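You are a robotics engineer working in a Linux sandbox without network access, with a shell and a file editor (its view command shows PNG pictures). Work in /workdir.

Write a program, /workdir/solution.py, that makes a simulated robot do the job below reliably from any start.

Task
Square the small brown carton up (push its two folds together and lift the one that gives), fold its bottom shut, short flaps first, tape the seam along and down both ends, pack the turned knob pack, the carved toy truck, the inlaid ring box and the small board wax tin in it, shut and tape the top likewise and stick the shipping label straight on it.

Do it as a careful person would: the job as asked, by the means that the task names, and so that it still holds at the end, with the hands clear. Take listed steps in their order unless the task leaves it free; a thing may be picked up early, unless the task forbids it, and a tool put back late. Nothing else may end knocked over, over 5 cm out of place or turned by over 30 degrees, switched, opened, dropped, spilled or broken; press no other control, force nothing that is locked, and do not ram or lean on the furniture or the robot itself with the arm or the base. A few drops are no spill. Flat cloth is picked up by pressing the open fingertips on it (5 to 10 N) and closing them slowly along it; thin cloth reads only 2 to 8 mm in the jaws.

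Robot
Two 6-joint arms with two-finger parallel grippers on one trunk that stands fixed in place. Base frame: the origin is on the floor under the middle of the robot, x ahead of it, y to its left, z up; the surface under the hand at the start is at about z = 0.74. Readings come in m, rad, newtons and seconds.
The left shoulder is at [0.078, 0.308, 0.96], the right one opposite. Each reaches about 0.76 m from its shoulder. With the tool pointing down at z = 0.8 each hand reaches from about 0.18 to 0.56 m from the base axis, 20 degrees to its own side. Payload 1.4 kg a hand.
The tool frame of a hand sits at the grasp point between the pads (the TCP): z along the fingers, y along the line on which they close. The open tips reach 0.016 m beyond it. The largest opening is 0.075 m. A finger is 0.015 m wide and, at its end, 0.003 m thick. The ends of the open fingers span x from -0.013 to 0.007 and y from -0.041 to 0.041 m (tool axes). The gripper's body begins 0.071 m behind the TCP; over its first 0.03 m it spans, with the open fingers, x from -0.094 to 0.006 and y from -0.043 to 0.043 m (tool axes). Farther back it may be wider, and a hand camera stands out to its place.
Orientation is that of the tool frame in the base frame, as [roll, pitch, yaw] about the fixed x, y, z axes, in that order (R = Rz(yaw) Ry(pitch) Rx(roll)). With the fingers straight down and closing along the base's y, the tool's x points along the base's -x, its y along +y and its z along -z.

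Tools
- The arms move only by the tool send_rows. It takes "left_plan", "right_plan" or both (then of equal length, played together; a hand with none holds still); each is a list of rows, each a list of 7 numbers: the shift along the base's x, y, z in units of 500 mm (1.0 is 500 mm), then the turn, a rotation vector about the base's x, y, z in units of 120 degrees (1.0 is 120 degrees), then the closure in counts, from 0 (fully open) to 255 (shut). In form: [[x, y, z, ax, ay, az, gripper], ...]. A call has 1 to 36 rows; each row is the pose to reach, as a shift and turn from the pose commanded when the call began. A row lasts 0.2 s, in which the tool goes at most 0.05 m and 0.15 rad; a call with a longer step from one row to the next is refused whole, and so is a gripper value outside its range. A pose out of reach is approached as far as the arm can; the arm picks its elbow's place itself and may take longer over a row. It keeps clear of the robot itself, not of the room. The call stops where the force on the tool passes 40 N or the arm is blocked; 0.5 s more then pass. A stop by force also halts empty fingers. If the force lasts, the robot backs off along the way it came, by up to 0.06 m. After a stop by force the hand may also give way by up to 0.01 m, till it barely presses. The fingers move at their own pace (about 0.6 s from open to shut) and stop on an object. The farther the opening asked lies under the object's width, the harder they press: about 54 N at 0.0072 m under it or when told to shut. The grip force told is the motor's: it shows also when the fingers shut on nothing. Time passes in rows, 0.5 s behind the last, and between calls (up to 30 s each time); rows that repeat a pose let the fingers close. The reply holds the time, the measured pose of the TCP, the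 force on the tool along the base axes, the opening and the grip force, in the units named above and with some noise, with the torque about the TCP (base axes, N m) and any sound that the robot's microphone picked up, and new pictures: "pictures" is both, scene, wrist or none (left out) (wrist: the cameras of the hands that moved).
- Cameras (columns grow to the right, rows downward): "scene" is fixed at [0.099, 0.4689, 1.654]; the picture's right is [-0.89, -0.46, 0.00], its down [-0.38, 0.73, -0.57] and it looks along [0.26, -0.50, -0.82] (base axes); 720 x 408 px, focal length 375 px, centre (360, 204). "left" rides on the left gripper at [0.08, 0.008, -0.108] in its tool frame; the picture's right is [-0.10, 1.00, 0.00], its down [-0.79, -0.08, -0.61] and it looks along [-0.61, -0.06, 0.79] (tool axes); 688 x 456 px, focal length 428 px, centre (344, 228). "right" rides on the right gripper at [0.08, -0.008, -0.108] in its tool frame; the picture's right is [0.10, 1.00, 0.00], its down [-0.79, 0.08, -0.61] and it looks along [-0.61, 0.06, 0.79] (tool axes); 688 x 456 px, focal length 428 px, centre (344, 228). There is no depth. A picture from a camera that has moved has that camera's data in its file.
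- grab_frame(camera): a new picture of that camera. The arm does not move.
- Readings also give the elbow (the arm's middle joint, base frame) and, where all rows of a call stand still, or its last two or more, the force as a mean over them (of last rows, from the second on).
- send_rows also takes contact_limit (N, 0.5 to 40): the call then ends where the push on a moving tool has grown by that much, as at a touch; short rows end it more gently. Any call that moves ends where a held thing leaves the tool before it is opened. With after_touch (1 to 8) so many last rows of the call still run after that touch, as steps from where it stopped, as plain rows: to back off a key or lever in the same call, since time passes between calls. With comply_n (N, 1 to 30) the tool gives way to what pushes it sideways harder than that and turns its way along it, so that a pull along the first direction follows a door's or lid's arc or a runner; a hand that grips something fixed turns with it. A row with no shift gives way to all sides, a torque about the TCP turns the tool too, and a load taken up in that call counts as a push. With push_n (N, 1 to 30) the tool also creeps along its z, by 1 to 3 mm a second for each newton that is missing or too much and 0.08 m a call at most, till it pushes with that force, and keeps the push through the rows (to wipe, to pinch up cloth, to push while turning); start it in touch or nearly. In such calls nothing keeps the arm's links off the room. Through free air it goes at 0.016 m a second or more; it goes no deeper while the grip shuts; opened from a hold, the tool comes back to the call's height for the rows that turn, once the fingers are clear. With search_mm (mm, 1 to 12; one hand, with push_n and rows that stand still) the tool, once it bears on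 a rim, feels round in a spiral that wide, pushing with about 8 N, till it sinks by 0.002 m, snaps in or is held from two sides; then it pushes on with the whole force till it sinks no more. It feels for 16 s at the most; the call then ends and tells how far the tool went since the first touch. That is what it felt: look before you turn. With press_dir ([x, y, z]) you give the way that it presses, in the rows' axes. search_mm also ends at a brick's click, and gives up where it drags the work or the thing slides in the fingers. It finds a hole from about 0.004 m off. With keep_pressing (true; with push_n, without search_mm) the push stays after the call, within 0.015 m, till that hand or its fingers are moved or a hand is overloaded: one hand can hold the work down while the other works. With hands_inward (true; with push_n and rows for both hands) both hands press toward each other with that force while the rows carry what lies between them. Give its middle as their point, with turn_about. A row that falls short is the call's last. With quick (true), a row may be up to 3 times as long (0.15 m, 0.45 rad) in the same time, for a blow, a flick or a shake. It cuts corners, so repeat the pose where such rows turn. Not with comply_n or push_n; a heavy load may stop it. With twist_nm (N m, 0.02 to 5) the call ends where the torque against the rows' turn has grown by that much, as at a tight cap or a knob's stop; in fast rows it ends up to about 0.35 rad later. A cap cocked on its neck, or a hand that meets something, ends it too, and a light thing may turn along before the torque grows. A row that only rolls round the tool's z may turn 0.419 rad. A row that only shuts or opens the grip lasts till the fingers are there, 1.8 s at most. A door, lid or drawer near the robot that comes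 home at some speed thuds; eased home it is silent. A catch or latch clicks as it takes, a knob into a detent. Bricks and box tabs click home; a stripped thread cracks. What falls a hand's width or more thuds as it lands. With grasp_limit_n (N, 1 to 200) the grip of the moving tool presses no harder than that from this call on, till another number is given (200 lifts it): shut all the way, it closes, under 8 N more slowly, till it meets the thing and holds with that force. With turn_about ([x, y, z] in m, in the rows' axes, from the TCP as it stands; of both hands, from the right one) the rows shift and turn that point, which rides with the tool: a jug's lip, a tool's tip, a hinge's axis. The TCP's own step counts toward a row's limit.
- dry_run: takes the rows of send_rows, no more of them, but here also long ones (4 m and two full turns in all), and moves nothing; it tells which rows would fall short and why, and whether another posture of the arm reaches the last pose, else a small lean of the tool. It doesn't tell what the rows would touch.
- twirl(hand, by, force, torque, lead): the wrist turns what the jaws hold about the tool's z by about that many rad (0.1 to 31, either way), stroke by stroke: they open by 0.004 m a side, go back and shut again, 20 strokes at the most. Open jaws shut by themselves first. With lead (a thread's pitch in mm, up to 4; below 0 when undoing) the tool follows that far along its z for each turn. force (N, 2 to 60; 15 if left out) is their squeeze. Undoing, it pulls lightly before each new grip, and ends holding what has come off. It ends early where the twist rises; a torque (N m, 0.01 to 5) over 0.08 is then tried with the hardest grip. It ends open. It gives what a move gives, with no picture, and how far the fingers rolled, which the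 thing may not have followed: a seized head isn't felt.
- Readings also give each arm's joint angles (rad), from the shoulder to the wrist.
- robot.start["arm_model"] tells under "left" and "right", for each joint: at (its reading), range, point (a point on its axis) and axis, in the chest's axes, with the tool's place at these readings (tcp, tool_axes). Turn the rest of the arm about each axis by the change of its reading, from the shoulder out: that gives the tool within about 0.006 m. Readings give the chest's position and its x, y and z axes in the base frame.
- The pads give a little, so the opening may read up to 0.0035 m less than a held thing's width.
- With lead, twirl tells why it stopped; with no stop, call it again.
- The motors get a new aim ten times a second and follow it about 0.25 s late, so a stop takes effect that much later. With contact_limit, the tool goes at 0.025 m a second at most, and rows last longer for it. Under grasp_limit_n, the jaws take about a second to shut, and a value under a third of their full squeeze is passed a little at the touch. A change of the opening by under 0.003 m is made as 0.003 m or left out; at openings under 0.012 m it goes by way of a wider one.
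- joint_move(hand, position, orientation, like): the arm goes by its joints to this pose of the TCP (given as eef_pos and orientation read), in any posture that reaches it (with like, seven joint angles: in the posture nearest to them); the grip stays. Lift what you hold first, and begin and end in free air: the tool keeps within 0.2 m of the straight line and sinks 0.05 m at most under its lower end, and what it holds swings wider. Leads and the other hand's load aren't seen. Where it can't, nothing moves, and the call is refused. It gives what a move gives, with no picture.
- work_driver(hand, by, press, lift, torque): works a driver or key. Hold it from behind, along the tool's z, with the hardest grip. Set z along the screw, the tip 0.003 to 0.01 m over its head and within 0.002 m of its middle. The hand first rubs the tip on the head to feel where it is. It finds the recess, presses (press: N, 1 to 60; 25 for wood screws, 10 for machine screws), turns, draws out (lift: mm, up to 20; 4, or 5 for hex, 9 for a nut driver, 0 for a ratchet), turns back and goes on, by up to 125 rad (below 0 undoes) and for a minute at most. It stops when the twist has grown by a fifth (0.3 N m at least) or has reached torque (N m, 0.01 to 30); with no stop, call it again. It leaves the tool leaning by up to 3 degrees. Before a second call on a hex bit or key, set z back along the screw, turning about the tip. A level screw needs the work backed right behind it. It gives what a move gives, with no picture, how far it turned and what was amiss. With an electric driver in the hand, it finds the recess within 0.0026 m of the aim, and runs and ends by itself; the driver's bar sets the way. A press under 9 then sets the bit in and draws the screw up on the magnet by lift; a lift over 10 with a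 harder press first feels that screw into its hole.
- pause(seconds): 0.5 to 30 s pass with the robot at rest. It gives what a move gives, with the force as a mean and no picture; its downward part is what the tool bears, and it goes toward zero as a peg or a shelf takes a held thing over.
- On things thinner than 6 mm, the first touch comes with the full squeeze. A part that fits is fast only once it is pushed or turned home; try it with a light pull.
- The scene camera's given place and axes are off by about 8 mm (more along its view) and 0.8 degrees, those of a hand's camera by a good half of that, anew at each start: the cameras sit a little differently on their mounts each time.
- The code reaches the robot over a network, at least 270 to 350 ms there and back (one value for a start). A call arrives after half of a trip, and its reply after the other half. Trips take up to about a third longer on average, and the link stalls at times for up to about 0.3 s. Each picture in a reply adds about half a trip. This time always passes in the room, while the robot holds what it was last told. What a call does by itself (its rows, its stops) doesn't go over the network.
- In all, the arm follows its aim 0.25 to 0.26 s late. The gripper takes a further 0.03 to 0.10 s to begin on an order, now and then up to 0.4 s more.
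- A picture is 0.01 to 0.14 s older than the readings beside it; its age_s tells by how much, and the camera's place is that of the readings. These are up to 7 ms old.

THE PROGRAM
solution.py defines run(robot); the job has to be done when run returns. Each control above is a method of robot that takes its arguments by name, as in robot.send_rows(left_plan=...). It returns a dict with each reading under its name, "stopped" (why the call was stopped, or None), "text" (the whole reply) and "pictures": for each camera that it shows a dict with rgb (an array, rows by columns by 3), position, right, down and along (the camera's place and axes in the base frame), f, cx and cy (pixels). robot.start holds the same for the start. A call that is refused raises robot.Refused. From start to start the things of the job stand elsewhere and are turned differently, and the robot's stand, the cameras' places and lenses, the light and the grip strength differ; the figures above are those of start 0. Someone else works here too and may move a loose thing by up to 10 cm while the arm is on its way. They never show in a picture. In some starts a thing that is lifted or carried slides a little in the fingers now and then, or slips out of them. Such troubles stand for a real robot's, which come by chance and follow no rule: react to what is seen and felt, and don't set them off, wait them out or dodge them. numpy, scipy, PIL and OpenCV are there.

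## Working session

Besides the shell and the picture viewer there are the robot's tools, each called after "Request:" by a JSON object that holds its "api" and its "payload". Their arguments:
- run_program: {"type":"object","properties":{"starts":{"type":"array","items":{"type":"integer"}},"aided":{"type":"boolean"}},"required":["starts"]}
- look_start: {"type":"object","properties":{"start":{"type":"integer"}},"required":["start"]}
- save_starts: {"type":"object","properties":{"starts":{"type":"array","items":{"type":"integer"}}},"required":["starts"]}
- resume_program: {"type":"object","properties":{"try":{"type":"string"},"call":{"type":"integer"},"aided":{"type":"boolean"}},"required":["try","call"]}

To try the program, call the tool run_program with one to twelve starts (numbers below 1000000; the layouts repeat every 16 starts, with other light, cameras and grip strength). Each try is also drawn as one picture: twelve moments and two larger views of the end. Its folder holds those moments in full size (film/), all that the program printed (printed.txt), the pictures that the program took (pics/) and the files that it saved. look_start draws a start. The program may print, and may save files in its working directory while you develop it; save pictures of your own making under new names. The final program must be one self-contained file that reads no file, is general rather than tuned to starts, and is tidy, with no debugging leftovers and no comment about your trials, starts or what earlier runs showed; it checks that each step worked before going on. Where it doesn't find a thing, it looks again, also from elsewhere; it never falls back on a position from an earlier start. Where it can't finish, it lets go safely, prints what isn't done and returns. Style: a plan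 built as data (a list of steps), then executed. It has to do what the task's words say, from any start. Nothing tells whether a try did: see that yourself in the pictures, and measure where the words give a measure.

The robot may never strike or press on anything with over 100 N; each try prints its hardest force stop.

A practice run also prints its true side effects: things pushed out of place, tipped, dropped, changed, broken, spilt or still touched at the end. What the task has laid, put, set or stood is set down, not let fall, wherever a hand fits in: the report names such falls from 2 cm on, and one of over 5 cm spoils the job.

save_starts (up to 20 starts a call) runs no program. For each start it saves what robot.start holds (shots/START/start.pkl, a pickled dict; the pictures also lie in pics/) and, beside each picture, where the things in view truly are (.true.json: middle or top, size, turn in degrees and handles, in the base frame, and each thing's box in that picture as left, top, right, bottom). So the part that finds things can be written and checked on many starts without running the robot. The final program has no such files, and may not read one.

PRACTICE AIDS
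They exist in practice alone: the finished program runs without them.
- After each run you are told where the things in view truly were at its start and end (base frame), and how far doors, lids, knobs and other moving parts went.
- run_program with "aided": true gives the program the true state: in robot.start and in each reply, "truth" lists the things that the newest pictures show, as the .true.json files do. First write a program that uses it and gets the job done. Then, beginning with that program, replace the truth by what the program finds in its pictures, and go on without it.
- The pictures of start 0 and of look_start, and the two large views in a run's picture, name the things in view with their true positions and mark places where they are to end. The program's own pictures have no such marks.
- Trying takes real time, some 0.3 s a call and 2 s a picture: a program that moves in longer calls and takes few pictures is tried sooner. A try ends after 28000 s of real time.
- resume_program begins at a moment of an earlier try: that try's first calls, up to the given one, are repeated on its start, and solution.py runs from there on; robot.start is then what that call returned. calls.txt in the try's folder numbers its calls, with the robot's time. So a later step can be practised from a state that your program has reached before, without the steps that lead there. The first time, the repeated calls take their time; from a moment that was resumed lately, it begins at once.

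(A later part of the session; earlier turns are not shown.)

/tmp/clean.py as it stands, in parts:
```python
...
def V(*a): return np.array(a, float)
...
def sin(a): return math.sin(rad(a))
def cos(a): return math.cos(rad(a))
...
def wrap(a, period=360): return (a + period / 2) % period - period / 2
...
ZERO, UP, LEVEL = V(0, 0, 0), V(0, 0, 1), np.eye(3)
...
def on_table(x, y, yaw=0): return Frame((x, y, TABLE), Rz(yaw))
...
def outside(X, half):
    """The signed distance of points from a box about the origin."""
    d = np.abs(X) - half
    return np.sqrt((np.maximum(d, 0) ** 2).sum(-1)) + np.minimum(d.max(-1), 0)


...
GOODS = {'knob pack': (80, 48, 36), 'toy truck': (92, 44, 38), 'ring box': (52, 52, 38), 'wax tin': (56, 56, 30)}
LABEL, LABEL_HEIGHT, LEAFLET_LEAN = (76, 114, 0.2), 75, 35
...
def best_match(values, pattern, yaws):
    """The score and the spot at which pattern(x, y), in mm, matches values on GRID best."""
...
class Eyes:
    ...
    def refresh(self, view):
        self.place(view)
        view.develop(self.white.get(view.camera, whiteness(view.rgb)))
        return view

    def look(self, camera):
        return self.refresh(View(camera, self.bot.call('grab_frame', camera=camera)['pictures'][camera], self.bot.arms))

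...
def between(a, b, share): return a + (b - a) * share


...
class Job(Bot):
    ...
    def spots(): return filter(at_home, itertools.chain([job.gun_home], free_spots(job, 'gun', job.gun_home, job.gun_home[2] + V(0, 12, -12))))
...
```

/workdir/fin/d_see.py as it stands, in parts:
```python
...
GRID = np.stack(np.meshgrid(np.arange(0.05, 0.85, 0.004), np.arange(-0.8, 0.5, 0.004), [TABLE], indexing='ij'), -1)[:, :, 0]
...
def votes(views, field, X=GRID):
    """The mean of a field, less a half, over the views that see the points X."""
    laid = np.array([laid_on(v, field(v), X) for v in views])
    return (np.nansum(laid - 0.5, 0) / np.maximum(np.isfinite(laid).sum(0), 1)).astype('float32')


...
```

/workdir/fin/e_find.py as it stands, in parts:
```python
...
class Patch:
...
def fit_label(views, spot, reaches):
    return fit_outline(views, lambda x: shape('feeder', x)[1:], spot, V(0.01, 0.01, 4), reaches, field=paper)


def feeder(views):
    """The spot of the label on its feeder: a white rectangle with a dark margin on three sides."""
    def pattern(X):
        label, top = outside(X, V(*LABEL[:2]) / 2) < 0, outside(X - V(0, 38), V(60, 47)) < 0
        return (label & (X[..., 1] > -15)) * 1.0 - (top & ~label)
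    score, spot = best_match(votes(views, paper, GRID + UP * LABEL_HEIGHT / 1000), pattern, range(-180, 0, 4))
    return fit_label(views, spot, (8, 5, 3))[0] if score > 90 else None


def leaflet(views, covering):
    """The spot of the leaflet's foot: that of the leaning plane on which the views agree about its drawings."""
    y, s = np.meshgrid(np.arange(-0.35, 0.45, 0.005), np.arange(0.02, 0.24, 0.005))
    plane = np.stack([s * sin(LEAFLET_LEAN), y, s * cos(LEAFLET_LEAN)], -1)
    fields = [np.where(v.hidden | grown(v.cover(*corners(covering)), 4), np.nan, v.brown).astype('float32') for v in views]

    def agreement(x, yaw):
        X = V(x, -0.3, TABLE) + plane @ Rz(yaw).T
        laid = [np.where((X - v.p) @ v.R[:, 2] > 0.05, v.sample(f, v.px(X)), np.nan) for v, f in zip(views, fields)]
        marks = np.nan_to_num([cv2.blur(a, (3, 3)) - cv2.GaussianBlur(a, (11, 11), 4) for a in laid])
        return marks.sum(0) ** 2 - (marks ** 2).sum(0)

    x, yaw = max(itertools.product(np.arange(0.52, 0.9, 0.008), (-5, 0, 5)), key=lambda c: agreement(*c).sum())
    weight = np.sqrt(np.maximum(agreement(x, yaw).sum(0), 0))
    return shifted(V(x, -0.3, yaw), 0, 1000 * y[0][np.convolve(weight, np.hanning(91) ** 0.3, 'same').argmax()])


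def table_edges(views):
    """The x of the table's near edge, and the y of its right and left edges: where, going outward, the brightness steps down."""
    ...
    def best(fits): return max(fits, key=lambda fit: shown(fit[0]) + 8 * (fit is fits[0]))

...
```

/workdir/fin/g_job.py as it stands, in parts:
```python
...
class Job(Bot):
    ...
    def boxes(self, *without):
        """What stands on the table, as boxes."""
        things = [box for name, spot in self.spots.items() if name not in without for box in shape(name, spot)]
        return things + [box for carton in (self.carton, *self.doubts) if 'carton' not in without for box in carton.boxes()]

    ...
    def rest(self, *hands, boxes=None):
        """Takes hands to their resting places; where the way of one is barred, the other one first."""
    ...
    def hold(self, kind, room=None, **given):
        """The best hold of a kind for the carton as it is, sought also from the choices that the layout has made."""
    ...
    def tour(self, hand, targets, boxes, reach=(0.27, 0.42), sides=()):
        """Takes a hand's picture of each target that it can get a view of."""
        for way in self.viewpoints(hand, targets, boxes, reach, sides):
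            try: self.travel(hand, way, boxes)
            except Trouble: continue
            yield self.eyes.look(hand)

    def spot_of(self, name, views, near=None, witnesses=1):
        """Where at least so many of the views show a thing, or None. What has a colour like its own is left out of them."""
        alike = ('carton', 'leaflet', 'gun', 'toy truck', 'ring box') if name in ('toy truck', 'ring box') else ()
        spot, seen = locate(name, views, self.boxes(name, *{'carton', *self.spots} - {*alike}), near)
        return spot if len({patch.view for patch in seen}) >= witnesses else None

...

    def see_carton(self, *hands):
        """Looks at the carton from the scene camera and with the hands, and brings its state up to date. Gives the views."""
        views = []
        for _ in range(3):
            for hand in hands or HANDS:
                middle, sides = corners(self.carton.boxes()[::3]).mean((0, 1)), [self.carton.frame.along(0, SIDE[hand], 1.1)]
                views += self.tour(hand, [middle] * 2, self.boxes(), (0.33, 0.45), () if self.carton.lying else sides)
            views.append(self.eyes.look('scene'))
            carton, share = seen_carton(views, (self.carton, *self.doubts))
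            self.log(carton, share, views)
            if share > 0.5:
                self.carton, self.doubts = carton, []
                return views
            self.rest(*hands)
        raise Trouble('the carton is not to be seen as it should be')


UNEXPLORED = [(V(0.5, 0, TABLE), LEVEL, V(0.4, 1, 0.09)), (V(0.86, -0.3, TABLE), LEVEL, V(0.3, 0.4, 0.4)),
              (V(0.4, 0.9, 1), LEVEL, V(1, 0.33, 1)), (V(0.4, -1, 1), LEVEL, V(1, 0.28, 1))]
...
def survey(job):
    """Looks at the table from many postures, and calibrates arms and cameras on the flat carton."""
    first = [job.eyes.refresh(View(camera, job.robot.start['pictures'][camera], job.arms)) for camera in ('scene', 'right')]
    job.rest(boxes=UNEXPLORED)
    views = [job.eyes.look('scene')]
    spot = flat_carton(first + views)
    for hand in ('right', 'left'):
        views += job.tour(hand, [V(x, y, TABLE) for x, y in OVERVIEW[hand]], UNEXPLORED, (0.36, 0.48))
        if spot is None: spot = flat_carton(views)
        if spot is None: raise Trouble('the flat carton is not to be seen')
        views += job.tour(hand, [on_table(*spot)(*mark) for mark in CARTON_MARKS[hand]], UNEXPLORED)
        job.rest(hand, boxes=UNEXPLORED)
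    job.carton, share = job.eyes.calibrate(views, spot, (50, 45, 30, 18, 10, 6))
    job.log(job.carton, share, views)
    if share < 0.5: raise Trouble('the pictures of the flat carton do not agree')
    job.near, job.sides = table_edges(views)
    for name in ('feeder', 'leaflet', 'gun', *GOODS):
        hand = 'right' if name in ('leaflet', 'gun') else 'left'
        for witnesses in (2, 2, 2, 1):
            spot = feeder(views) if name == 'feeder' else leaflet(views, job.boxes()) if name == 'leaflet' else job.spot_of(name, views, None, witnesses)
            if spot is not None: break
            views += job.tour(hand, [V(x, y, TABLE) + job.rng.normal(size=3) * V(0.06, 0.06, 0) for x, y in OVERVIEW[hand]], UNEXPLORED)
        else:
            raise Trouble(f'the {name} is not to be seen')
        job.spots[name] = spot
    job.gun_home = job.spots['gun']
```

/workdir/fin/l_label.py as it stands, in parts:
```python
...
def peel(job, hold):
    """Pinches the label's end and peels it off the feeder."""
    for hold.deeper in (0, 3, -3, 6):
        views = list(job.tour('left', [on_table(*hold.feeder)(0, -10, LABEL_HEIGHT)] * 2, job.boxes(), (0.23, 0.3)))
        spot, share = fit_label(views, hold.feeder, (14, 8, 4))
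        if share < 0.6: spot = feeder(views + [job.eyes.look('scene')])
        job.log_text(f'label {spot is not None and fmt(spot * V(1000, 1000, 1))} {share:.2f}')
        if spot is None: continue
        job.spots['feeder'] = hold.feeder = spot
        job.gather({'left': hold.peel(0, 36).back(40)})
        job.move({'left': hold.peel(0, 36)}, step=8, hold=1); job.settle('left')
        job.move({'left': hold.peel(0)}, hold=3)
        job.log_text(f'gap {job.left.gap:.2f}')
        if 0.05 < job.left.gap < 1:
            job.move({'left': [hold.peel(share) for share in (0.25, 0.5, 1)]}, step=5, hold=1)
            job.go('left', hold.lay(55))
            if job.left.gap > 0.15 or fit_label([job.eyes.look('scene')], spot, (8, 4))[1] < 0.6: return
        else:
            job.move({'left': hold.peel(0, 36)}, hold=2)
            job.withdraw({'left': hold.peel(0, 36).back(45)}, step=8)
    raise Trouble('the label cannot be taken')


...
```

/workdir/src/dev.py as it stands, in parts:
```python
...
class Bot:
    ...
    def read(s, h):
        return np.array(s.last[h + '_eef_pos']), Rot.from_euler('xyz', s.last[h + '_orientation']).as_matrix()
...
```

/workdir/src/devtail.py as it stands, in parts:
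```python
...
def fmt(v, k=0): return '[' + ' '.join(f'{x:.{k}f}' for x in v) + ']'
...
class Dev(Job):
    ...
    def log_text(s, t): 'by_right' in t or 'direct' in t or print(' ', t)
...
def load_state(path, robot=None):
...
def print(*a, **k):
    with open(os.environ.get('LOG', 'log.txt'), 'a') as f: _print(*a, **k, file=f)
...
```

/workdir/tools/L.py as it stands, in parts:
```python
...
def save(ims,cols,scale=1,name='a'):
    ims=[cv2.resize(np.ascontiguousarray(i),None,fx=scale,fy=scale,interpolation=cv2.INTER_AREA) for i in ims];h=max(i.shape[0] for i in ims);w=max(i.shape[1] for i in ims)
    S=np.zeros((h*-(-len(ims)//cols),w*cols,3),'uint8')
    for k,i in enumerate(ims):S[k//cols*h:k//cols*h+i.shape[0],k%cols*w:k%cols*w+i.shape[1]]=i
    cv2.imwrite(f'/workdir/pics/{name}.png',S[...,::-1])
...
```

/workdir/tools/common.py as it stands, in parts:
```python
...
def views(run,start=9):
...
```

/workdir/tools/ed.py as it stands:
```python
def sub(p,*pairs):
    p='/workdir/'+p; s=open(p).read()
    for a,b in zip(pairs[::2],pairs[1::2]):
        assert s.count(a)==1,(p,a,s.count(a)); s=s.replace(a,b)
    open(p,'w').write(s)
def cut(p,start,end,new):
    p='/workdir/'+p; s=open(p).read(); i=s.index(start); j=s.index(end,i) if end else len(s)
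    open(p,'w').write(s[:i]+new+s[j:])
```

```bash
cd /workdir; grep -n -A22 "^def votes\|^def best_match\|^def laid_on" fin/d_see.py | head -70; cat > /tmp/f1.py <<'E'
exec(open('/workdir/tools/L.py').read())
job=load_state('runs/101_start75/s1.pkl'); views=job.views
print(len(views),[v.camera for v in views] if hasattr(views[0],'camera') else '')
v=votes(views, paper, GRID + UP * LABEL_HEIGHT / 1000)
im=np.clip(np.nan_to_num(v)*127+128,0,255).astype('uint8')
print(v.shape,np.nanmin(v),np.nanmax(v))
save([np.dstack([im]*3)[::-1,::-1]],1,3,'b')
save([w.rgb for w in views],5,0.55)
E
python3 /tmp/f1.py
```

```text
178:def laid_on(view, field, X):
179-    """A field of a view at the points X; nan where those are not seen."""
180-    return np.where((X - view.p) @ view.R[:, 2] > 0.05, view.sample(np.where(view.hidden, np.nan, field), view.px(X)), np.nan)
181-
182-
183:def votes(views, field, X=GRID):
184-    """The mean of a field, less a half, over the views that see the points X."""
185-    laid = np.array([laid_on(v, field(v), X) for v in views])
186-    return (np.nansum(laid - 0.5, 0) / np.maximum(np.isfinite(laid).sum(0), 1)).astype('float32')
187-
188-
189:def best_match(values, pattern, yaws):
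190-    """The score and the spot at which pattern(x, y), in mm, matches values on GRID best."""
191-    u, v = np.meshgrid(*[np.arange(-62, 63) * 4.0] * 2, indexing='ij'); best = (-np.inf,)
192-    for yaw in yaws:
193-        kernel = pattern(np.stack([u * cos(yaw) + v * sin(yaw), v * cos(yaw) - u * sin(yaw)], -1)).astype('float32')
194-        score = cv2.filter2D(values, -1, kernel, borderType=cv2.BORDER_CONSTANT)
195-        best = max(best, (score.max(), score.argmax(), yaw))
196-    return best[0], V(*GRID.reshape(-1, 3)[best[1], :2], best[2])
197-
198-
199-def flat_carton(views):
200-    """The rough spot of the flat carton: the rectangle with the most card in it and the least about it."""
201-    def pattern(X): return 2 * (outside(X, V(185, 126)) < 0) - 1 * (outside(X, V(185, 126)) < 24)
202-    score, spot = best_match(votes(views, lambda v: v.colour('card')), pattern, range(-150, 30, 3))
203-    return shifted(spot, -75) if score > 800 else None
204-
205-
206-def fingertips(views):
207-    """Where a hand camera sees its open fingers' ends: pairs of tool point and pixel."""
208-    view, found = views[0], []
209-    dark = np.median([v.light for v in views], 0); p, R = fk(view.camera, view.arms[view.camera][0] + view.offsets[view.camera])
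210-    for side in (-1, 1):
211-        end = V(0.007, side * 0.0393, 0.016); x, y = view.px(p + R @ end).astype(int) - 45
18 ['scene', 'right', 'right', 'right', 'right', 'right', 'right', 'right', 'right', 'left', 'left', 'left', 'left', 'left', 'left', 'left', 'left', 'left']Traceback (most recent call last):
  File "/tmp/f1.py", line 4, in <module>
    v=votes(views, paper, GRID + UP * LABEL_HEIGHT / 1000)
  File "<string>", line 721, in votes
  File "<string>", line 871, in paper
AttributeError: 'View' object has no attribute 'hidden'
```

View /workdir/pics/b.png

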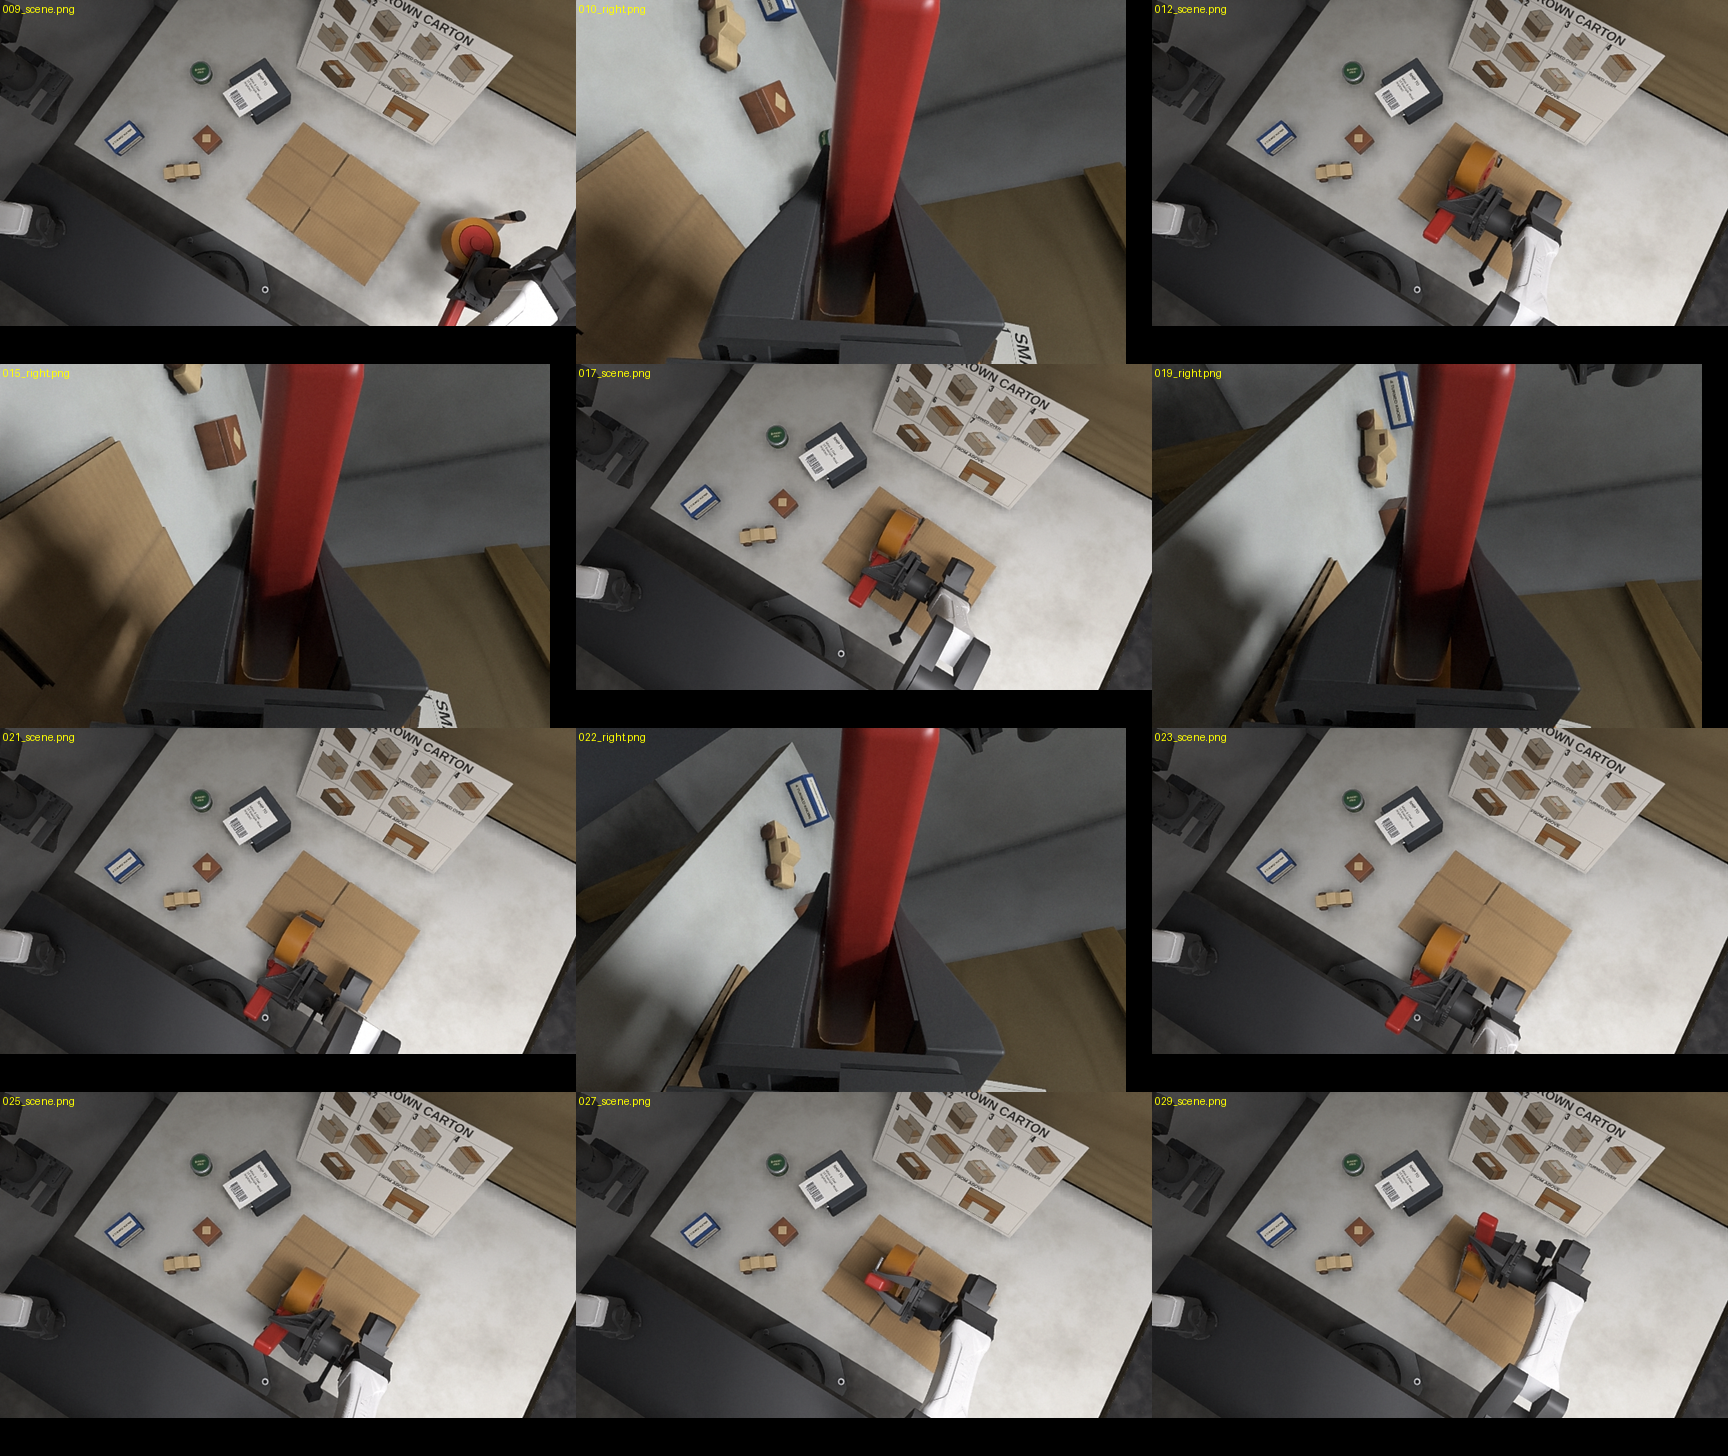

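View /workdir/pics/a.png

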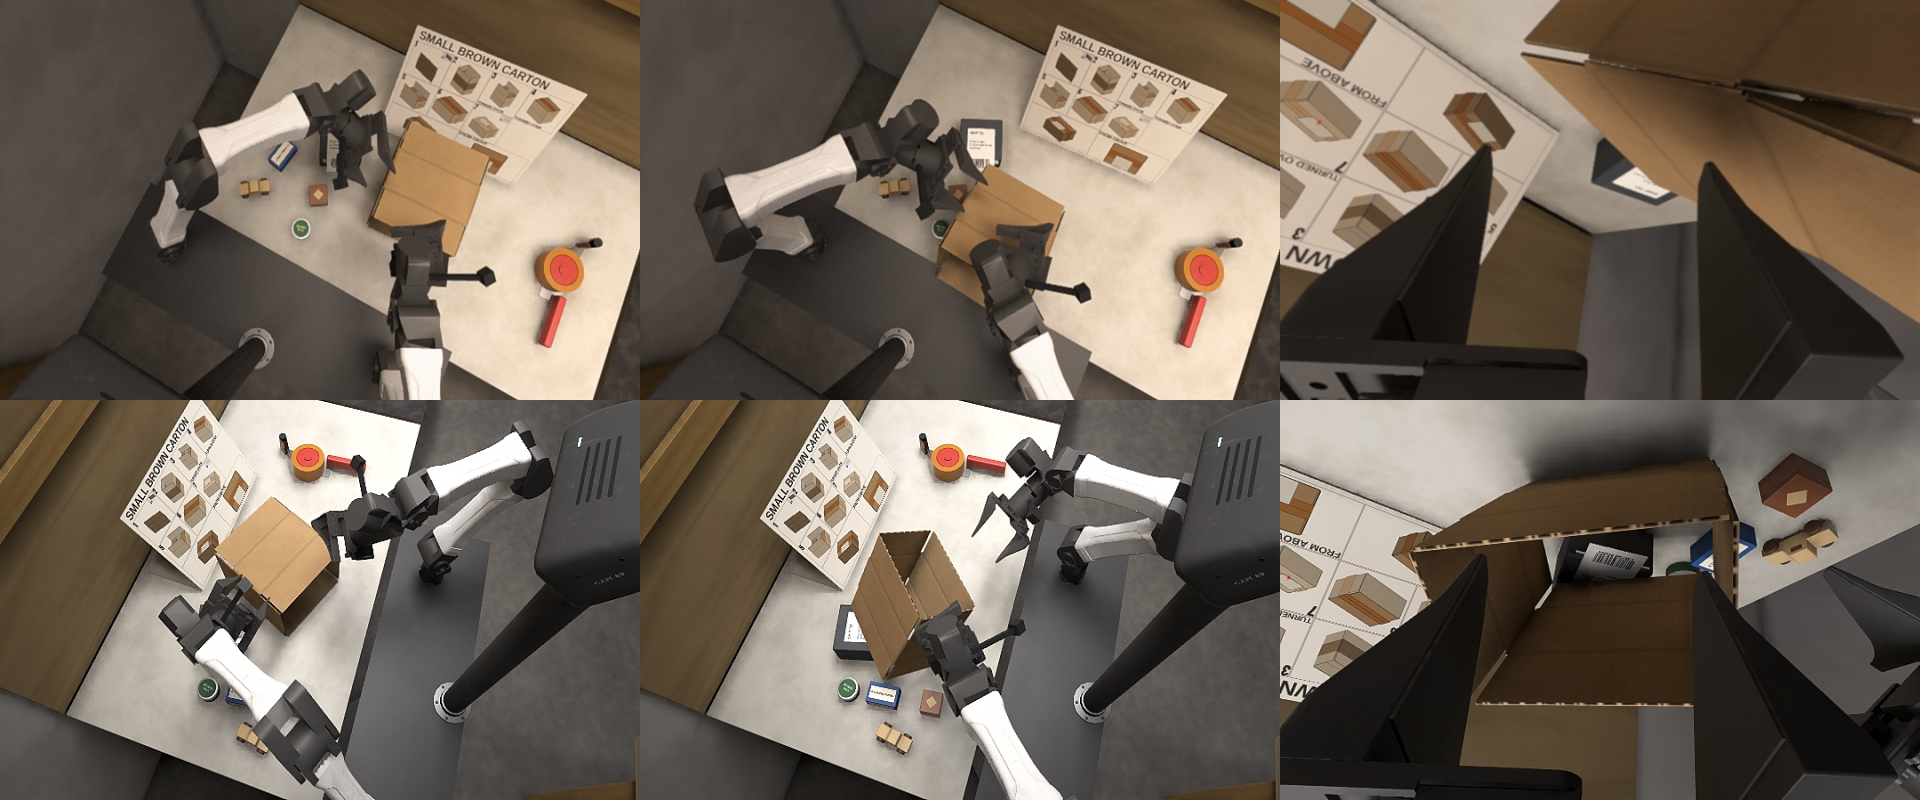

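```bash
cd /workdir; cat > /tmp/f1.py <<'E'
exec(open('/workdir/tools/L.py').read())
ims=[]
for r in ('101_start75','101_start65','100_start59','101_start67'):
    job=load_state(f'runs/{r}/s1.pkl'); views=[job.eyes.refresh(v) for v in job.views]
    v=votes(views, paper, GRID + UP * LABEL_HEIGHT / 1000)
    im=np.clip(np.nan_to_num(v)*250+128,0,255).astype('uint8')
    ims.append(np.dstack([im]*3)[::-1,::-1])
    def pattern(X):
        label, top = outside(X, V(*LABEL[:2]) / 2) < 0, outside(X - V(0, 38), V(60, 47)) < 0
        return (label & (X[..., 1] > -15)) * 1.0 - (top & ~label)
    print(best_match(v,pattern,range(-180,0,4)), job.near, job.sides)
save(ims,2,1.6,'b')
E
python3 /tmp/f1.py && echo ok
```

```text
(np.float32(218.66801), array([ 0.258,  0.272, -8.   ])) 0.20200000000000012 [np.float64(-0.8), np.float64(0.30400000000000094)]
(np.float32(291.1418), array([ 4.58e-01,  2.00e-02, -6.40e+01])) 0.15000000000000008 [np.float64(-0.8), np.float64(0.34000000000000097)]
(np.float32(264.40756), array([ 5.46e-01, -8.00e-03, -7.20e+01])) 0.14600000000000007 (np.float64(-0.8), np.float64(0.4960000000000011))
(np.float32(301.16446), array([ 4.82e-01, -4.00e-03, -8.80e+01])) 0.15800000000000008 [np.float64(-0.8), np.float64(0.34000000000000097)]
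ok
```

View /workdir/pics/b.png

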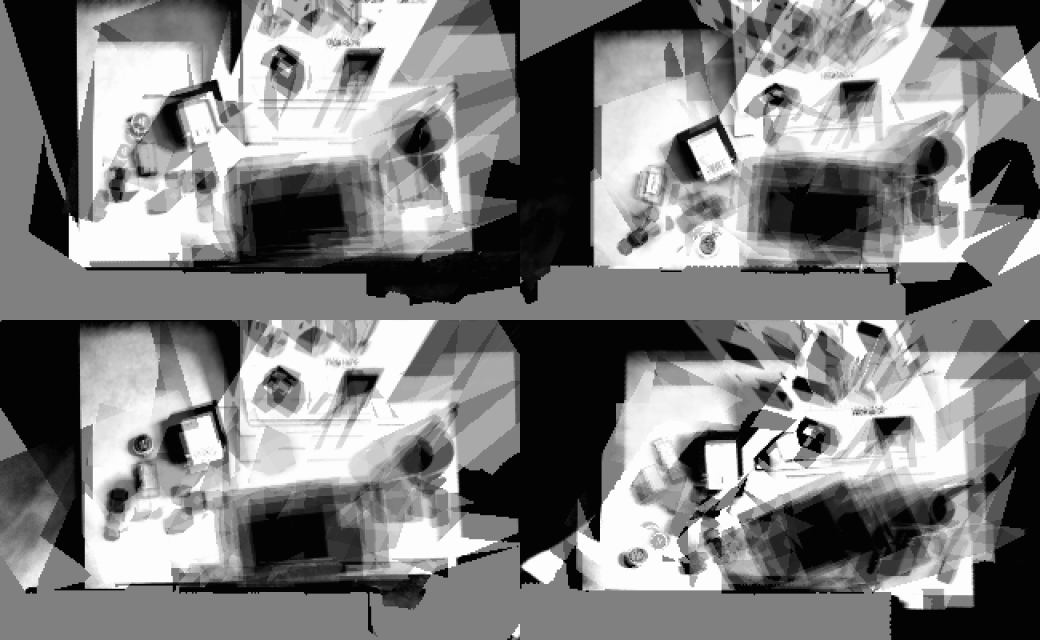

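```bash
cd /workdir; cat > /tmp/e1.py <<'E'
exec(open('/workdir/tools/ed.py').read())
sub('fin/d_see.py','''def best_match(values, pattern, yaws):
    """The score and the spot at which pattern(x, y), in mm, matches values on GRID best."""
    u, v = np.meshgrid(*[np.arange(-62, 63) * 4.0] * 2, indexing='ij'); best = (-np.inf,)
    for yaw in yaws:
        kernel = pattern(np.stack([u * cos(yaw) + v * sin(yaw), v * cos(yaw) - u * sin(yaw)], -1)).astype('float32')
        score = cv2.filter2D(values, -1, kernel, borderType=cv2.BORDER_CONSTANT)
''','''def best_match(values, patterns, yaws):
    """The score and the spot at which the worst of the patterns, functions of x and y in mm, matches values on GRID best."""
    u, v = np.meshgrid(*[np.arange(-62, 63) * 4.0] * 2, indexing='ij'); best = (-np.inf,)
    for yaw in yaws:
        kernels = patterns(np.stack([u * cos(yaw) + v * sin(yaw), v * cos(yaw) - u * sin(yaw)], -1))
        score = np.min([cv2.filter2D(values, -1, kernel.astype('float32'), borderType=cv2.BORDER_CONSTANT) for kernel in kernels], 0)
''','''def pattern(X): return 2 * (outside(X, V(185, 126)) < 0) - 1 * (outside(X, V(185, 126)) < 24)''','''def pattern(X): return [2 * (outside(X, V(185, 126)) < 0) - 1 * (outside(X, V(185, 126)) < 24)]''')
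cut('fin/e_find.py','def feeder(views):','def leaflet(','''def feeder(views):
    """The spot of the label on its feeder: a white rectangle with a dark margin on each of three sides."""
    def patterns(X):
        def mean_over(middle, half): return (outside(X - middle, half) < 0) / (outside(X - middle, half) < 0).sum()
        margins = (V(-49, 38), V(10, 45)), (V(49, 38), V(10, 45)), (V(0, 71), V(58, 13))
        return [mean_over(V(0, 21), V(37, 35)) - mean_over(*margin) for margin in margins]
    score, spot = best_match(votes(views, paper, GRID + UP * LABEL_HEIGHT / 1000), patterns, range(-180, 0, 4))
    return fit_label(views, spot, (8, 5, 3))[0] if score > 0.45 else None


''')
E
python3 /tmp/e1.py; cat tools/ed.py; cat > /tmp/f1.py <<'E'
exec(open('/workdir/tools/L.py').read())
bm=best_match
def best_match(values,p,y):
    s,spot=bm(values,p,y); v=values.copy(); v[norm(GRID[...,:2]-spot[:2],axis=-1)<0.05]=-0.2
    s2,sp2=bm(v,p,y); print(f'{s:.2f} {s2:.2f}',end=' '); return s,spot
for f in sorted(glob.glob('runs/10[01]_start*/s1.pkl')+glob.glob('runs/09[789]_start*/s1.pkl')):
    try:
        job=load_state(f); views=[job.eyes.refresh(v) for v in job.views]
    except Exception as e: continue
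    sp=feeder(views); t=job.T.get('shipping label')
    print(f[5:-7], sp is not None and t and fmt((sp-V(*t['centre'][:2],0))*V(1000,1000,0)), sp is not None and t and f"{wrap(sp[2]-t['yaw'],180):.0f}", end=' | ')
E
python3 /tmp/f1.py
```

```text
def sub(p,*pairs):
    p='/workdir/'+p; s=open(p).read()
    for a,b in zip(pairs[::2],pairs[1::2]):
        assert s.count(a)==1,(p,a,s.count(a)); s=s.replace(a,b)
    open(p,'w').write(s)
def cut(p,start,end,new):
    p='/workdir/'+p; s=open(p).read(); i=s.index(start); j=s.index(end,i) if end else len(s)
    open(p,'w').write(s[:i]+new+s[j:])
0.82 0.40 099_start24 [-12 3 -0] 1 | 0.89 0.40 099_start26 [-11 1 -0] 0 | 0.63 0.45 099_start27 [7 7 -0] -0 | 0.84 0.49 099_start28 [-7 2 -0] -0 | 0.85 0.41 099_start29 [-3 -16 -0] -2 | 0.78 0.59 099_start30 [-11 0 -0] -1 | 0.83 0.47 099_start31 [-7 -9 -0] -2 | 0.78 0.45 099_start32 [3 8 -0] 1 | 0.67 0.47 099_start35 [-2 -0 -0] 7 | 0.88 0.44 099_start36 [1 0 -0] -0 | 0.75 0.40 099_start37 [5 -1 -0] 0 | 0.86 0.48 099_start41 [-14 14 -0] 3 | 0.87 0.48 100_start45 [-3 -20 -0] -3 | 0.82 0.55 100_start47 [-9 -6 -0] -2 | 0.88 0.39 100_start49 [-13 1 -0] 1 | 0.82 0.46 100_start50 [-1 16 -0] 2 | 0.60 0.54 100_start51 [2 -1 -0] 1 | 0.87 0.39 100_start52 [2 -4 -0] -0 | 0.85 0.40 100_start53 [5 1 -0] 0 | 0.84 0.41 100_start54 [-3 -10 -0] -2 | 0.87 0.52 100_start55 [-3 -0 -0] 0 | 0.83 0.39 100_start56 [-9 5 -0] 1 | 0.83 0.44 100_start57 [-13 15 -0] 3 | 0.74 0.43 100_start59 [4 10 -0] 1 | 0.86 0.40 101_start58 [-10 1 -0] -1 | 0.76 0.46 101_start60 [-7 2 -0] -1 | 0.84 0.44 101_start61 [-3 -17 -0] -2 | 0.88 0.52 101_start62 [-5 2 -0] -0 | 0.88 0.43 101_start64 [5 4 -0] -0 | 0.80 0.51 101_start65 [-12 -1 -0] 1 | 0.77 0.68 101_start67 [-5 4 -0] 2 | 0.74 0.52 101_start69 [4 0 -0] -0 | 0.75 0.40 101_start70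 [-6 -10 -0] -2 | 0.81 0.38 101_start71 [-3 -3 -0] 1 | 0.84 0.44 101_start72 [-11 -3 -0] -1 | 0.52 0.47 101_start75 [5 5 -0] 0 | 
```

```bash
cd /workdir; grep -n -A32 "^class View" fin/d_see.py | cut -c1-170;  cat > /tmp/f1.py <<'E'
exec(open('/workdir/tools/L.py').read())
def patterns(X):
    def mean_over(middle, half): return (outside(X - middle, half) < 0) / (outside(X - middle, half) < 0).sum()
    margins = (V(-49, 38), V(10, 45)), (V(49, 38), V(10, 45)), (V(0, 71), V(58, 13))
    return [mean_over(V(0, 21), V(37, 35)) - mean_over(*margin) for margin in margins]
def pale(view): return np.clip((view.light - 0.2) / 0.5, 0, 1)
def pale2(view): return between(np.clip((view.light - 0.25) / 0.45, 0, 1),0.5,np.clip(1.6*view.brown-0.3,0,1))
for r in '099_start27 099_start30 099_start35 100_start47 100_start51 101_start65 101_start67 101_start69 101_start75'.split():
    job=load_state(f'runs/{r}/s1.pkl'); views=[job.eyes.refresh(v) for v in job.views]; print(r,end=' ')
    for fld in (paper,pale,pale2):
        values=votes(views, fld, GRID + UP * LABEL_HEIGHT / 1000)
        s,spot=best_match(values,patterns,range(-180,0,4)); v=values.copy(); v[norm(GRID[...,:2]-spot[:2],axis=-1)<0.05]=-0.2
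        s2,sp2=best_match(v,patterns,range(-180,0,4)); print(f'| {s:.2f} {s2:.2f}',fmt(sp2*V(1000,1000,1)),f'{fit_label(views,spot,(8,5,3))[1]:.2f} {fit_label(views,sp2,(8,5,3))[1]:.2f}',end=' ')
    print()
E
python3 /tmp/f1.py
```

```text
19:class View:
20-    """A picture, with the place of its camera and the arms as they were read."""
21-
22-    def __init__(self, camera, picture, arms):
23-        self.camera, self.rgb, self.f = camera, picture['rgb'], picture['f']
24-        self.centre = V(picture['cx'] - 0.5, picture['cy'] - 0.5)
25-        u, _, vt = np.linalg.svd(np.array([picture['right'], picture['down'], picture['along']]).T)
26-        self.told = self.p, self.R = V(*picture['position']), u @ vt
27-        self.arms = {hand: (arm.q_read, arm.gap / 1000) for hand, arm in arms.items()}
28-
29-    def place(self, mount, offsets):
30-        """Corrects the camera's place by the error of its mount and by the arms' joint offsets."""
31-        p, R = self.told; R = R @ rotv(mount[3:]); p = p + R @ mount[:3]
32-        self.offsets = offsets
33-        if self.camera in HANDS:
34-            q = self.arms[self.camera][0]
35-            (p0, R0), (p1, R1) = fk(self.camera, q), fk(self.camera, q + offsets[self.camera])
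36-            p, R = p1 + R1 @ R0.T @ (p - p0), R1 @ R0.T @ R
37-        self.p, self.R = p, R
38-
39-    def develop(self, white):
40-        """Works out brightness, hue and colour strength against the table's colour, and what the robot hides."""
41-        rgb = (cv2.GaussianBlur(self.rgb.astype('float32'), (0, 0), 0.7) + 2) / white.astype('float32')
42-        self.hidden = self.robot_mask()
43-        rgb /= np.percentile(rgb.max(2)[~self.hidden], 88)
44-        red, green, blue = np.moveaxis(rgb + 0.01, 2, 0)
45-        a, b = np.log(red / green), np.log(green / blue)
46-        self.light, self.strength, self.hue = rgb.max(2), np.hypot(a, b), (np.degrees(np.arctan2(b, a)) + 60) % 360 - 60
47-        self.brown = np.clip((red - blue) / (red + green + blue + 0.05) / 0.16, 0, 1)
48-
49-    def px(self, X):
50-        v = (np.asarray(X) - self.p) @ self.R
51-        return v[..., :2] / np.maximum(v[..., 2:], 0.01) * self.f + self.centre
099_start27 | 0.63 0.45 [402 -616 -124] 0.48 0.16 | 0.37 0.45 [610 244 -24] 0.12 0.06 | 0.40 0.38 [698 240 -8] 0.47 0.13 
099_start30 | 0.78 0.59 [654 -596 -140] 0.72 0.12 | 0.48 0.45 [658 -592 -152] 0.72 0.15 | 0.54 0.46 [654 -588 -152] 0.72 0.15 
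099_start35 | 0.67 0.47 [202 -508 -8] 0.53 0.20 | 0.40 0.31 [702 256 -24] 0.50 0.06 | 0.43 0.32 [706 252 -24] 0.55 0.06 
100_start47 | 0.82 0.55 [262 -616 -172] 0.75 0.35 | 0.50 0.46 [582 136 -112] 0.35 0.75 | 0.51 0.51 [262 -628 -144] 0.75 0.07 
100_start51 | 0.60 0.54 [210 -588 -12] 0.37 0.13 | 0.36 0.27 [310 328 -4] 0.42 0.00 | 0.39 0.31 [210 -588 -12] 0.37 0.13 
101_start65 | 0.80 0.51 [370 -588 -92] 0.69 0.24 | 0.43 0.34 [710 264 -40] 0.69 0.00 | 0.48 0.32 [706 260 -24] 0.69 0.02 
101_start67 | 0.77 0.68 [222 420 -36] 0.74 0.36 | 0.59 0.43 [490 -4 -88] 0.43 0.62 | 0.59 0.46 [482 -8 -84] 0.34 0.74 
101_start69 | 0.74 0.52 [226 -760 -4] 0.77 0.73 | 0.38 0.37 [234 -776 -4] 0.72 0.31 | 0.43 0.41 [226 -760 -4] 0.72 0.73 
101_start75 | 0.52 0.47 [254 280 -28] 0.34 0.07 | 0.37 0.32 [798 252 -24] 0.05 0.06 | 0.33 0.53 [706 256 -36] 0.05 0.04 
```

```bash
cd /workdir; cat > /tmp/e1.py <<'E'
exec(open('/workdir/tools/ed.py').read())
cut('fin/e_find.py','def feeder(views):','def leaflet(','''def feeder(views, near, left):
    """The rough spot of the label on its feeder: a white rectangle with a dark margin on each of three sides.

    The dark beyond the table's near and left edges is no margin.
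    """
    def patterns(X):
        def mean_over(middle, half): return (outside(X - middle, half) < 0) / (outside(X - middle, half) < 0).sum()
        margins = (V(-49, 38), V(10, 45)), (V(49, 38), V(10, 45)), (V(0, 71), V(58, 13))
        return [mean_over(V(0, 21), V(37, 35)) - mean_over(*margin) for margin in margins]
    whiteness = votes(views, paper, GRID + UP * LABEL_HEIGHT / 1000)
    whiteness[(GRID[..., 0] < near + 0.03) | (GRID[..., 1] > left - 0.02) | (GRID[..., 1] < -0.3)] = 0.5
    return best_match(whiteness, patterns, range(-180, 0, 4))[1]


''')
sub('fin/g_job.py','''    def see_carton(self, *hands):''','''    def see_label(self, spot, boxes):
        """Looks closely at the label on its feeder. Gives its exact spot, or None where it is not there, and the views."""
        views = list(self.tour('left', [on_table(*spot)(0, -10, LABEL_HEIGHT)] * 2, boxes, (0.23, 0.3)))
        if not views: return None, []
        spot, share = fit_label(views, spot, (14, 8, 4))
        self.log_text(f'label {fmt(spot * V(1000, 1000, 1))} {share:.2f}')
        return spot if share > 0.5 else None, views

    def see_carton(self, *hands):''',
'''    for name in ('feeder', 'leaflet', 'gun', *GOODS):
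        hand = 'right' if name in ('leaflet', 'gun') else 'left'
        for witnesses in (2, 2, 2, 1):
            spot = feeder(views) if name == 'feeder' else leaflet(views, job.boxes()) if name == 'leaflet' else job.spot_of(name, views, None, witnesses)
            if spot is not None: break
''','''    for name in ('feeder', 'leaflet', 'gun', *GOODS):
        hand = 'right' if name in ('leaflet', 'gun') else 'left'
        for witnesses in (2, 2, 2, 1):
            if name == 'feeder':
                spot, close = job.see_label(feeder(views, job.near, job.sides[1]), UNEXPLORED)
                views += close
            else:
                spot = leaflet(views, job.boxes()) if name == 'leaflet' else job.spot_of(name, views, None, witnesses)
            if spot is not None: break
''',"    job.gun_home = job.spots['gun']","    job.gun_home = job.spots['gun']\n    job.rest()")
sub('fin/l_label.py','''        views = list(job.tour('left', [on_table(*hold.feeder)(0, -10, LABEL_HEIGHT)] * 2, job.boxes(), (0.23, 0.3)))
        spot, share = fit_label(views, hold.feeder, (14, 8, 4))
        if share < 0.6: spot = feeder(views + [job.eyes.look('scene')])
        job.log_text(f'label {spot is not None and fmt(spot * V(1000, 1000, 1))} {share:.2f}')
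        if spot is None: continue
''','''        spot, views = job.see_label(hold.feeder, job.boxes())
        if spot is None: spot, _ = job.see_label(feeder(views + [job.eyes.look('scene')], job.near, job.sides[1]), job.boxes())
        if spot is None: continue
''')
E
python3 /tmp/e1.py; grep -h "  label \[" runs/09[89]_*/log.txt runs/10[01]_*/log.txt | awk '{print $NF}' | sort | tr '\n' ' '; cat > /tmp/f1.py <<'E'
exec(open('/workdir/tools/L.py').read())
bm=best_match
def best_match(values,p,y):
    s,spot=bm(values,p,y); v=values.copy(); v[norm(GRID[...,:2]-spot[:2],axis=-1)<0.05]=-0.2
    s2,sp2=bm(v,p,y); print(f'{s:.2f} {s2:.2f}',end=' '); return s,spot
for f in sorted(glob.glob('runs/10[01]_start*/s1.pkl')+glob.glob('runs/099_start*/s1.pkl')):
    job=load_state(f); views=[job.eyes.refresh(v) for v in job.views]; n,s=table_edges(views)
    sp=feeder(views,n,s[1]); t=job.T.get('shipping label')
    print(f[14:-7], fmt((sp-V(*t['centre'][:2],0))[:2]*1000), f"{wrap(sp[2]-t['yaw'],180):.0f}", end=' | ')
E
python3 /tmp/f1.py
```

```text
0.30 0.49 0.49 0.53 0.59 0.59 0.62 0.65 0.68 0.68 0.69 0.70 0.70 0.70 0.70 0.72 0.72 0.73 0.73 0.75 0.77 0.78 0.78 0.80 0.83 0.84 0.84 0.86 0.88 0.88 0.89 0.92 0.93 0.95 0.95 0.96 0.97 1.00 1.00 1.00 0.82 0.32 24 [-13 5] -2 | 0.89 0.40 26 [-10 -1] -3 | 0.63 0.40 27 [7 9] -1 | 0.84 0.49 28 [-9 0] 2 | 0.85 0.40 29 [-7 -16] -1 | 0.78 0.45 30 [-16 3] -2 | 0.83 0.50 31 [-11 -8] -1 | 0.78 0.31 32 [0 5] 2 | 0.67 0.39 35 [-2 -5] 8 | 0.88 0.35 36 [0 3] -1 | 0.75 0.37 37 [2 -2] 1 | 0.86 0.40 41 [-17 18] -1 | 0.87 0.48 45 [-7 -20] -1 | 0.82 0.50 47 [-11 -7] -1 | 0.88 0.42 49 [-12 -1] 2 | 0.82 0.34 50 [-4 15] 7 | 0.60 0.41 51 [-2 -5] 4 | 0.87 0.33 52 [4 -1] -1 | 0.85 0.36 53 [2 2] 1 | 0.84 0.32 54 [-7 -7] -4 | 0.87 0.50 55 [-2 0] 3 | 0.83 0.31 56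 [-9 5] -2 | 0.83 0.37 57 [-13 14] 3 | 0.74 0.39 59 [3 9] 3 | 0.86 0.38 58 [-10 3] -3 | 0.76 0.48 60 [-9 3] -2 | 0.84 0.42 61 [-3 -16] -1 | 0.88 0.36 62 [-3 3] -2 | 0.88 0.43 64 [4 5] 2 | 0.80 0.43 65 [-16 -1] 2 | 0.77 0.42 67 [-6 3] 4 | 0.74 0.33 69 [-2 2] 1 | 0.75 0.30 70 [-7 -7] -4 | 0.81 0.50 71 [-6 -4] -1 | 0.84 0.40 72 [-9 -3] -2 | 0.52 0.35 75 [3 9] -1 | 
```

```bash
cd /workdir; cat /tmp/a4.py; grep -n -B1 -A28 "^def balls" fin/a_kin.py | cut -c1-190; for r in runs/10[01]_start*; do grep -B1 "would meet the other" $r/log.txt | grep -E "^ +\[" | sed 's/.*;  \(\[[0-9 ]*\] \[[-0-9. ]*\] \[[-0-9 ]*\][0-9 ]*\);  #/\1 #/' | cut -c1-110 | head -1 | sed "s|^|$r |"; done
```

```text
exec(open('/workdir/tools/lays.py').read())
for r in sys.argv[1].split(','):
    job=load_state(f'/workdir/runs/{r}/s1.pkl');t=time.time();job.log_hold=lambda h:None;del job.views
    print('==',r,int(r.split('start')[1])%16,end=' ');arrange(job)
    print('      ',show(next(job.layout.holds())[1].__class__.suited(fixtures(job),next(job.layout.holds())[1].choices,carton=Carton(job.layout.flat))),*[f'{type(h).__name__[:4]}:{why(h,fixtures(job),0.9)}' for _,h in job.layout.holds() if why(h,fixtures(job),0.9)],'cpu',round(time.time()-t),flush=True)
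162-
163:def balls(hand, q):
164-    """Arm and hand as the balls that the robot keeps clear of itself."""
165-    (p, R), (X, r) = fk(hand, q), links(hand, q)
166-    return np.vstack([X[:5], p + HULL[:, :3] @ R.T]), np.r_[r[:5], HULL[:, 3]]
167-
168-
169-def arm_room(hand, q, boxes):
170-    """How far each of an arm's links stays from the boxes."""
171-    X, r = links(hand, q)
172-    return distance(X, boxes) - r
173-
174-
175-def leeway(hand, X, r):
176-    """How far an arm's balls stay from the robot's own body, beyond the gap that the robot keeps."""
177-    post = outside(X - shoulder(hand) + UP * 0.08, UP * 0.08) - 0.057
178-    return (np.minimum(distance(X, [SHELF, MAST]), post) - r).min() - 0.011
179-
180-
181-def apart(X, r, Y, s):
182-    """How far two arms' balls stay from each other, beyond the gap that the robot keeps."""
183-    return (norm(X[:, None] - Y, axis=2) - r[:, None] - s).min() - 0.016
184-
185-
186-def finger_points(gap, side, backs=(0, 10, 20, 32, 44, 56, 70, 87)):
187-    """Points on the skin of one finger, these mm behind its end, in the tool frame."""
188-    P = []
189-    for back in backs:
190-        flare = min(3 + 0.18 * min(back, 20) + 0.65 * max(back - 20, 0), 30)
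191-        for x in np.linspace(-max(9, 8 + back * 0.98), 6, 2 + back // 20):
runs/100_start45 [57 53] [1.2 0.7] [-2 -5] 56 53 #157 NOTE None ['left hand out of reach, approached as far as the arm can: row
runs/100_start47 [152 161] [1.1 1.4] [-4 -0] 156 154 #194 NOTE None ['right hand out of reach, approached as far as the arm can
runs/100_start56 [130 93] [0.8 2.1] [-0 4] 100 23 #314 NOTE None ['left hand out of reach, approached as far as the arm can: ro
runs/101_start58 [124 114] [0.5 1.4] [-6 -1] 120 115 #206 NOTE None ['left hand out of reach, approached as far as the arm can:
runs/101_start67 [154 149] [1.3 2.9] [-7 -1] 140 144 #851 NOTE None ['right hand out of reach, approached as far as the arm can
runs/101_start70 [151 162] [1.1 1.8] [-9 -0] 154 150 #202 NOTE None ['right hand out of reach, approached as far as the arm can
runs/101_start71 [150 165] [1.0 1.5] [-6 2] 156 155 #190 NOTE None ['right hand out of reach, approached as far as the arm can:
```

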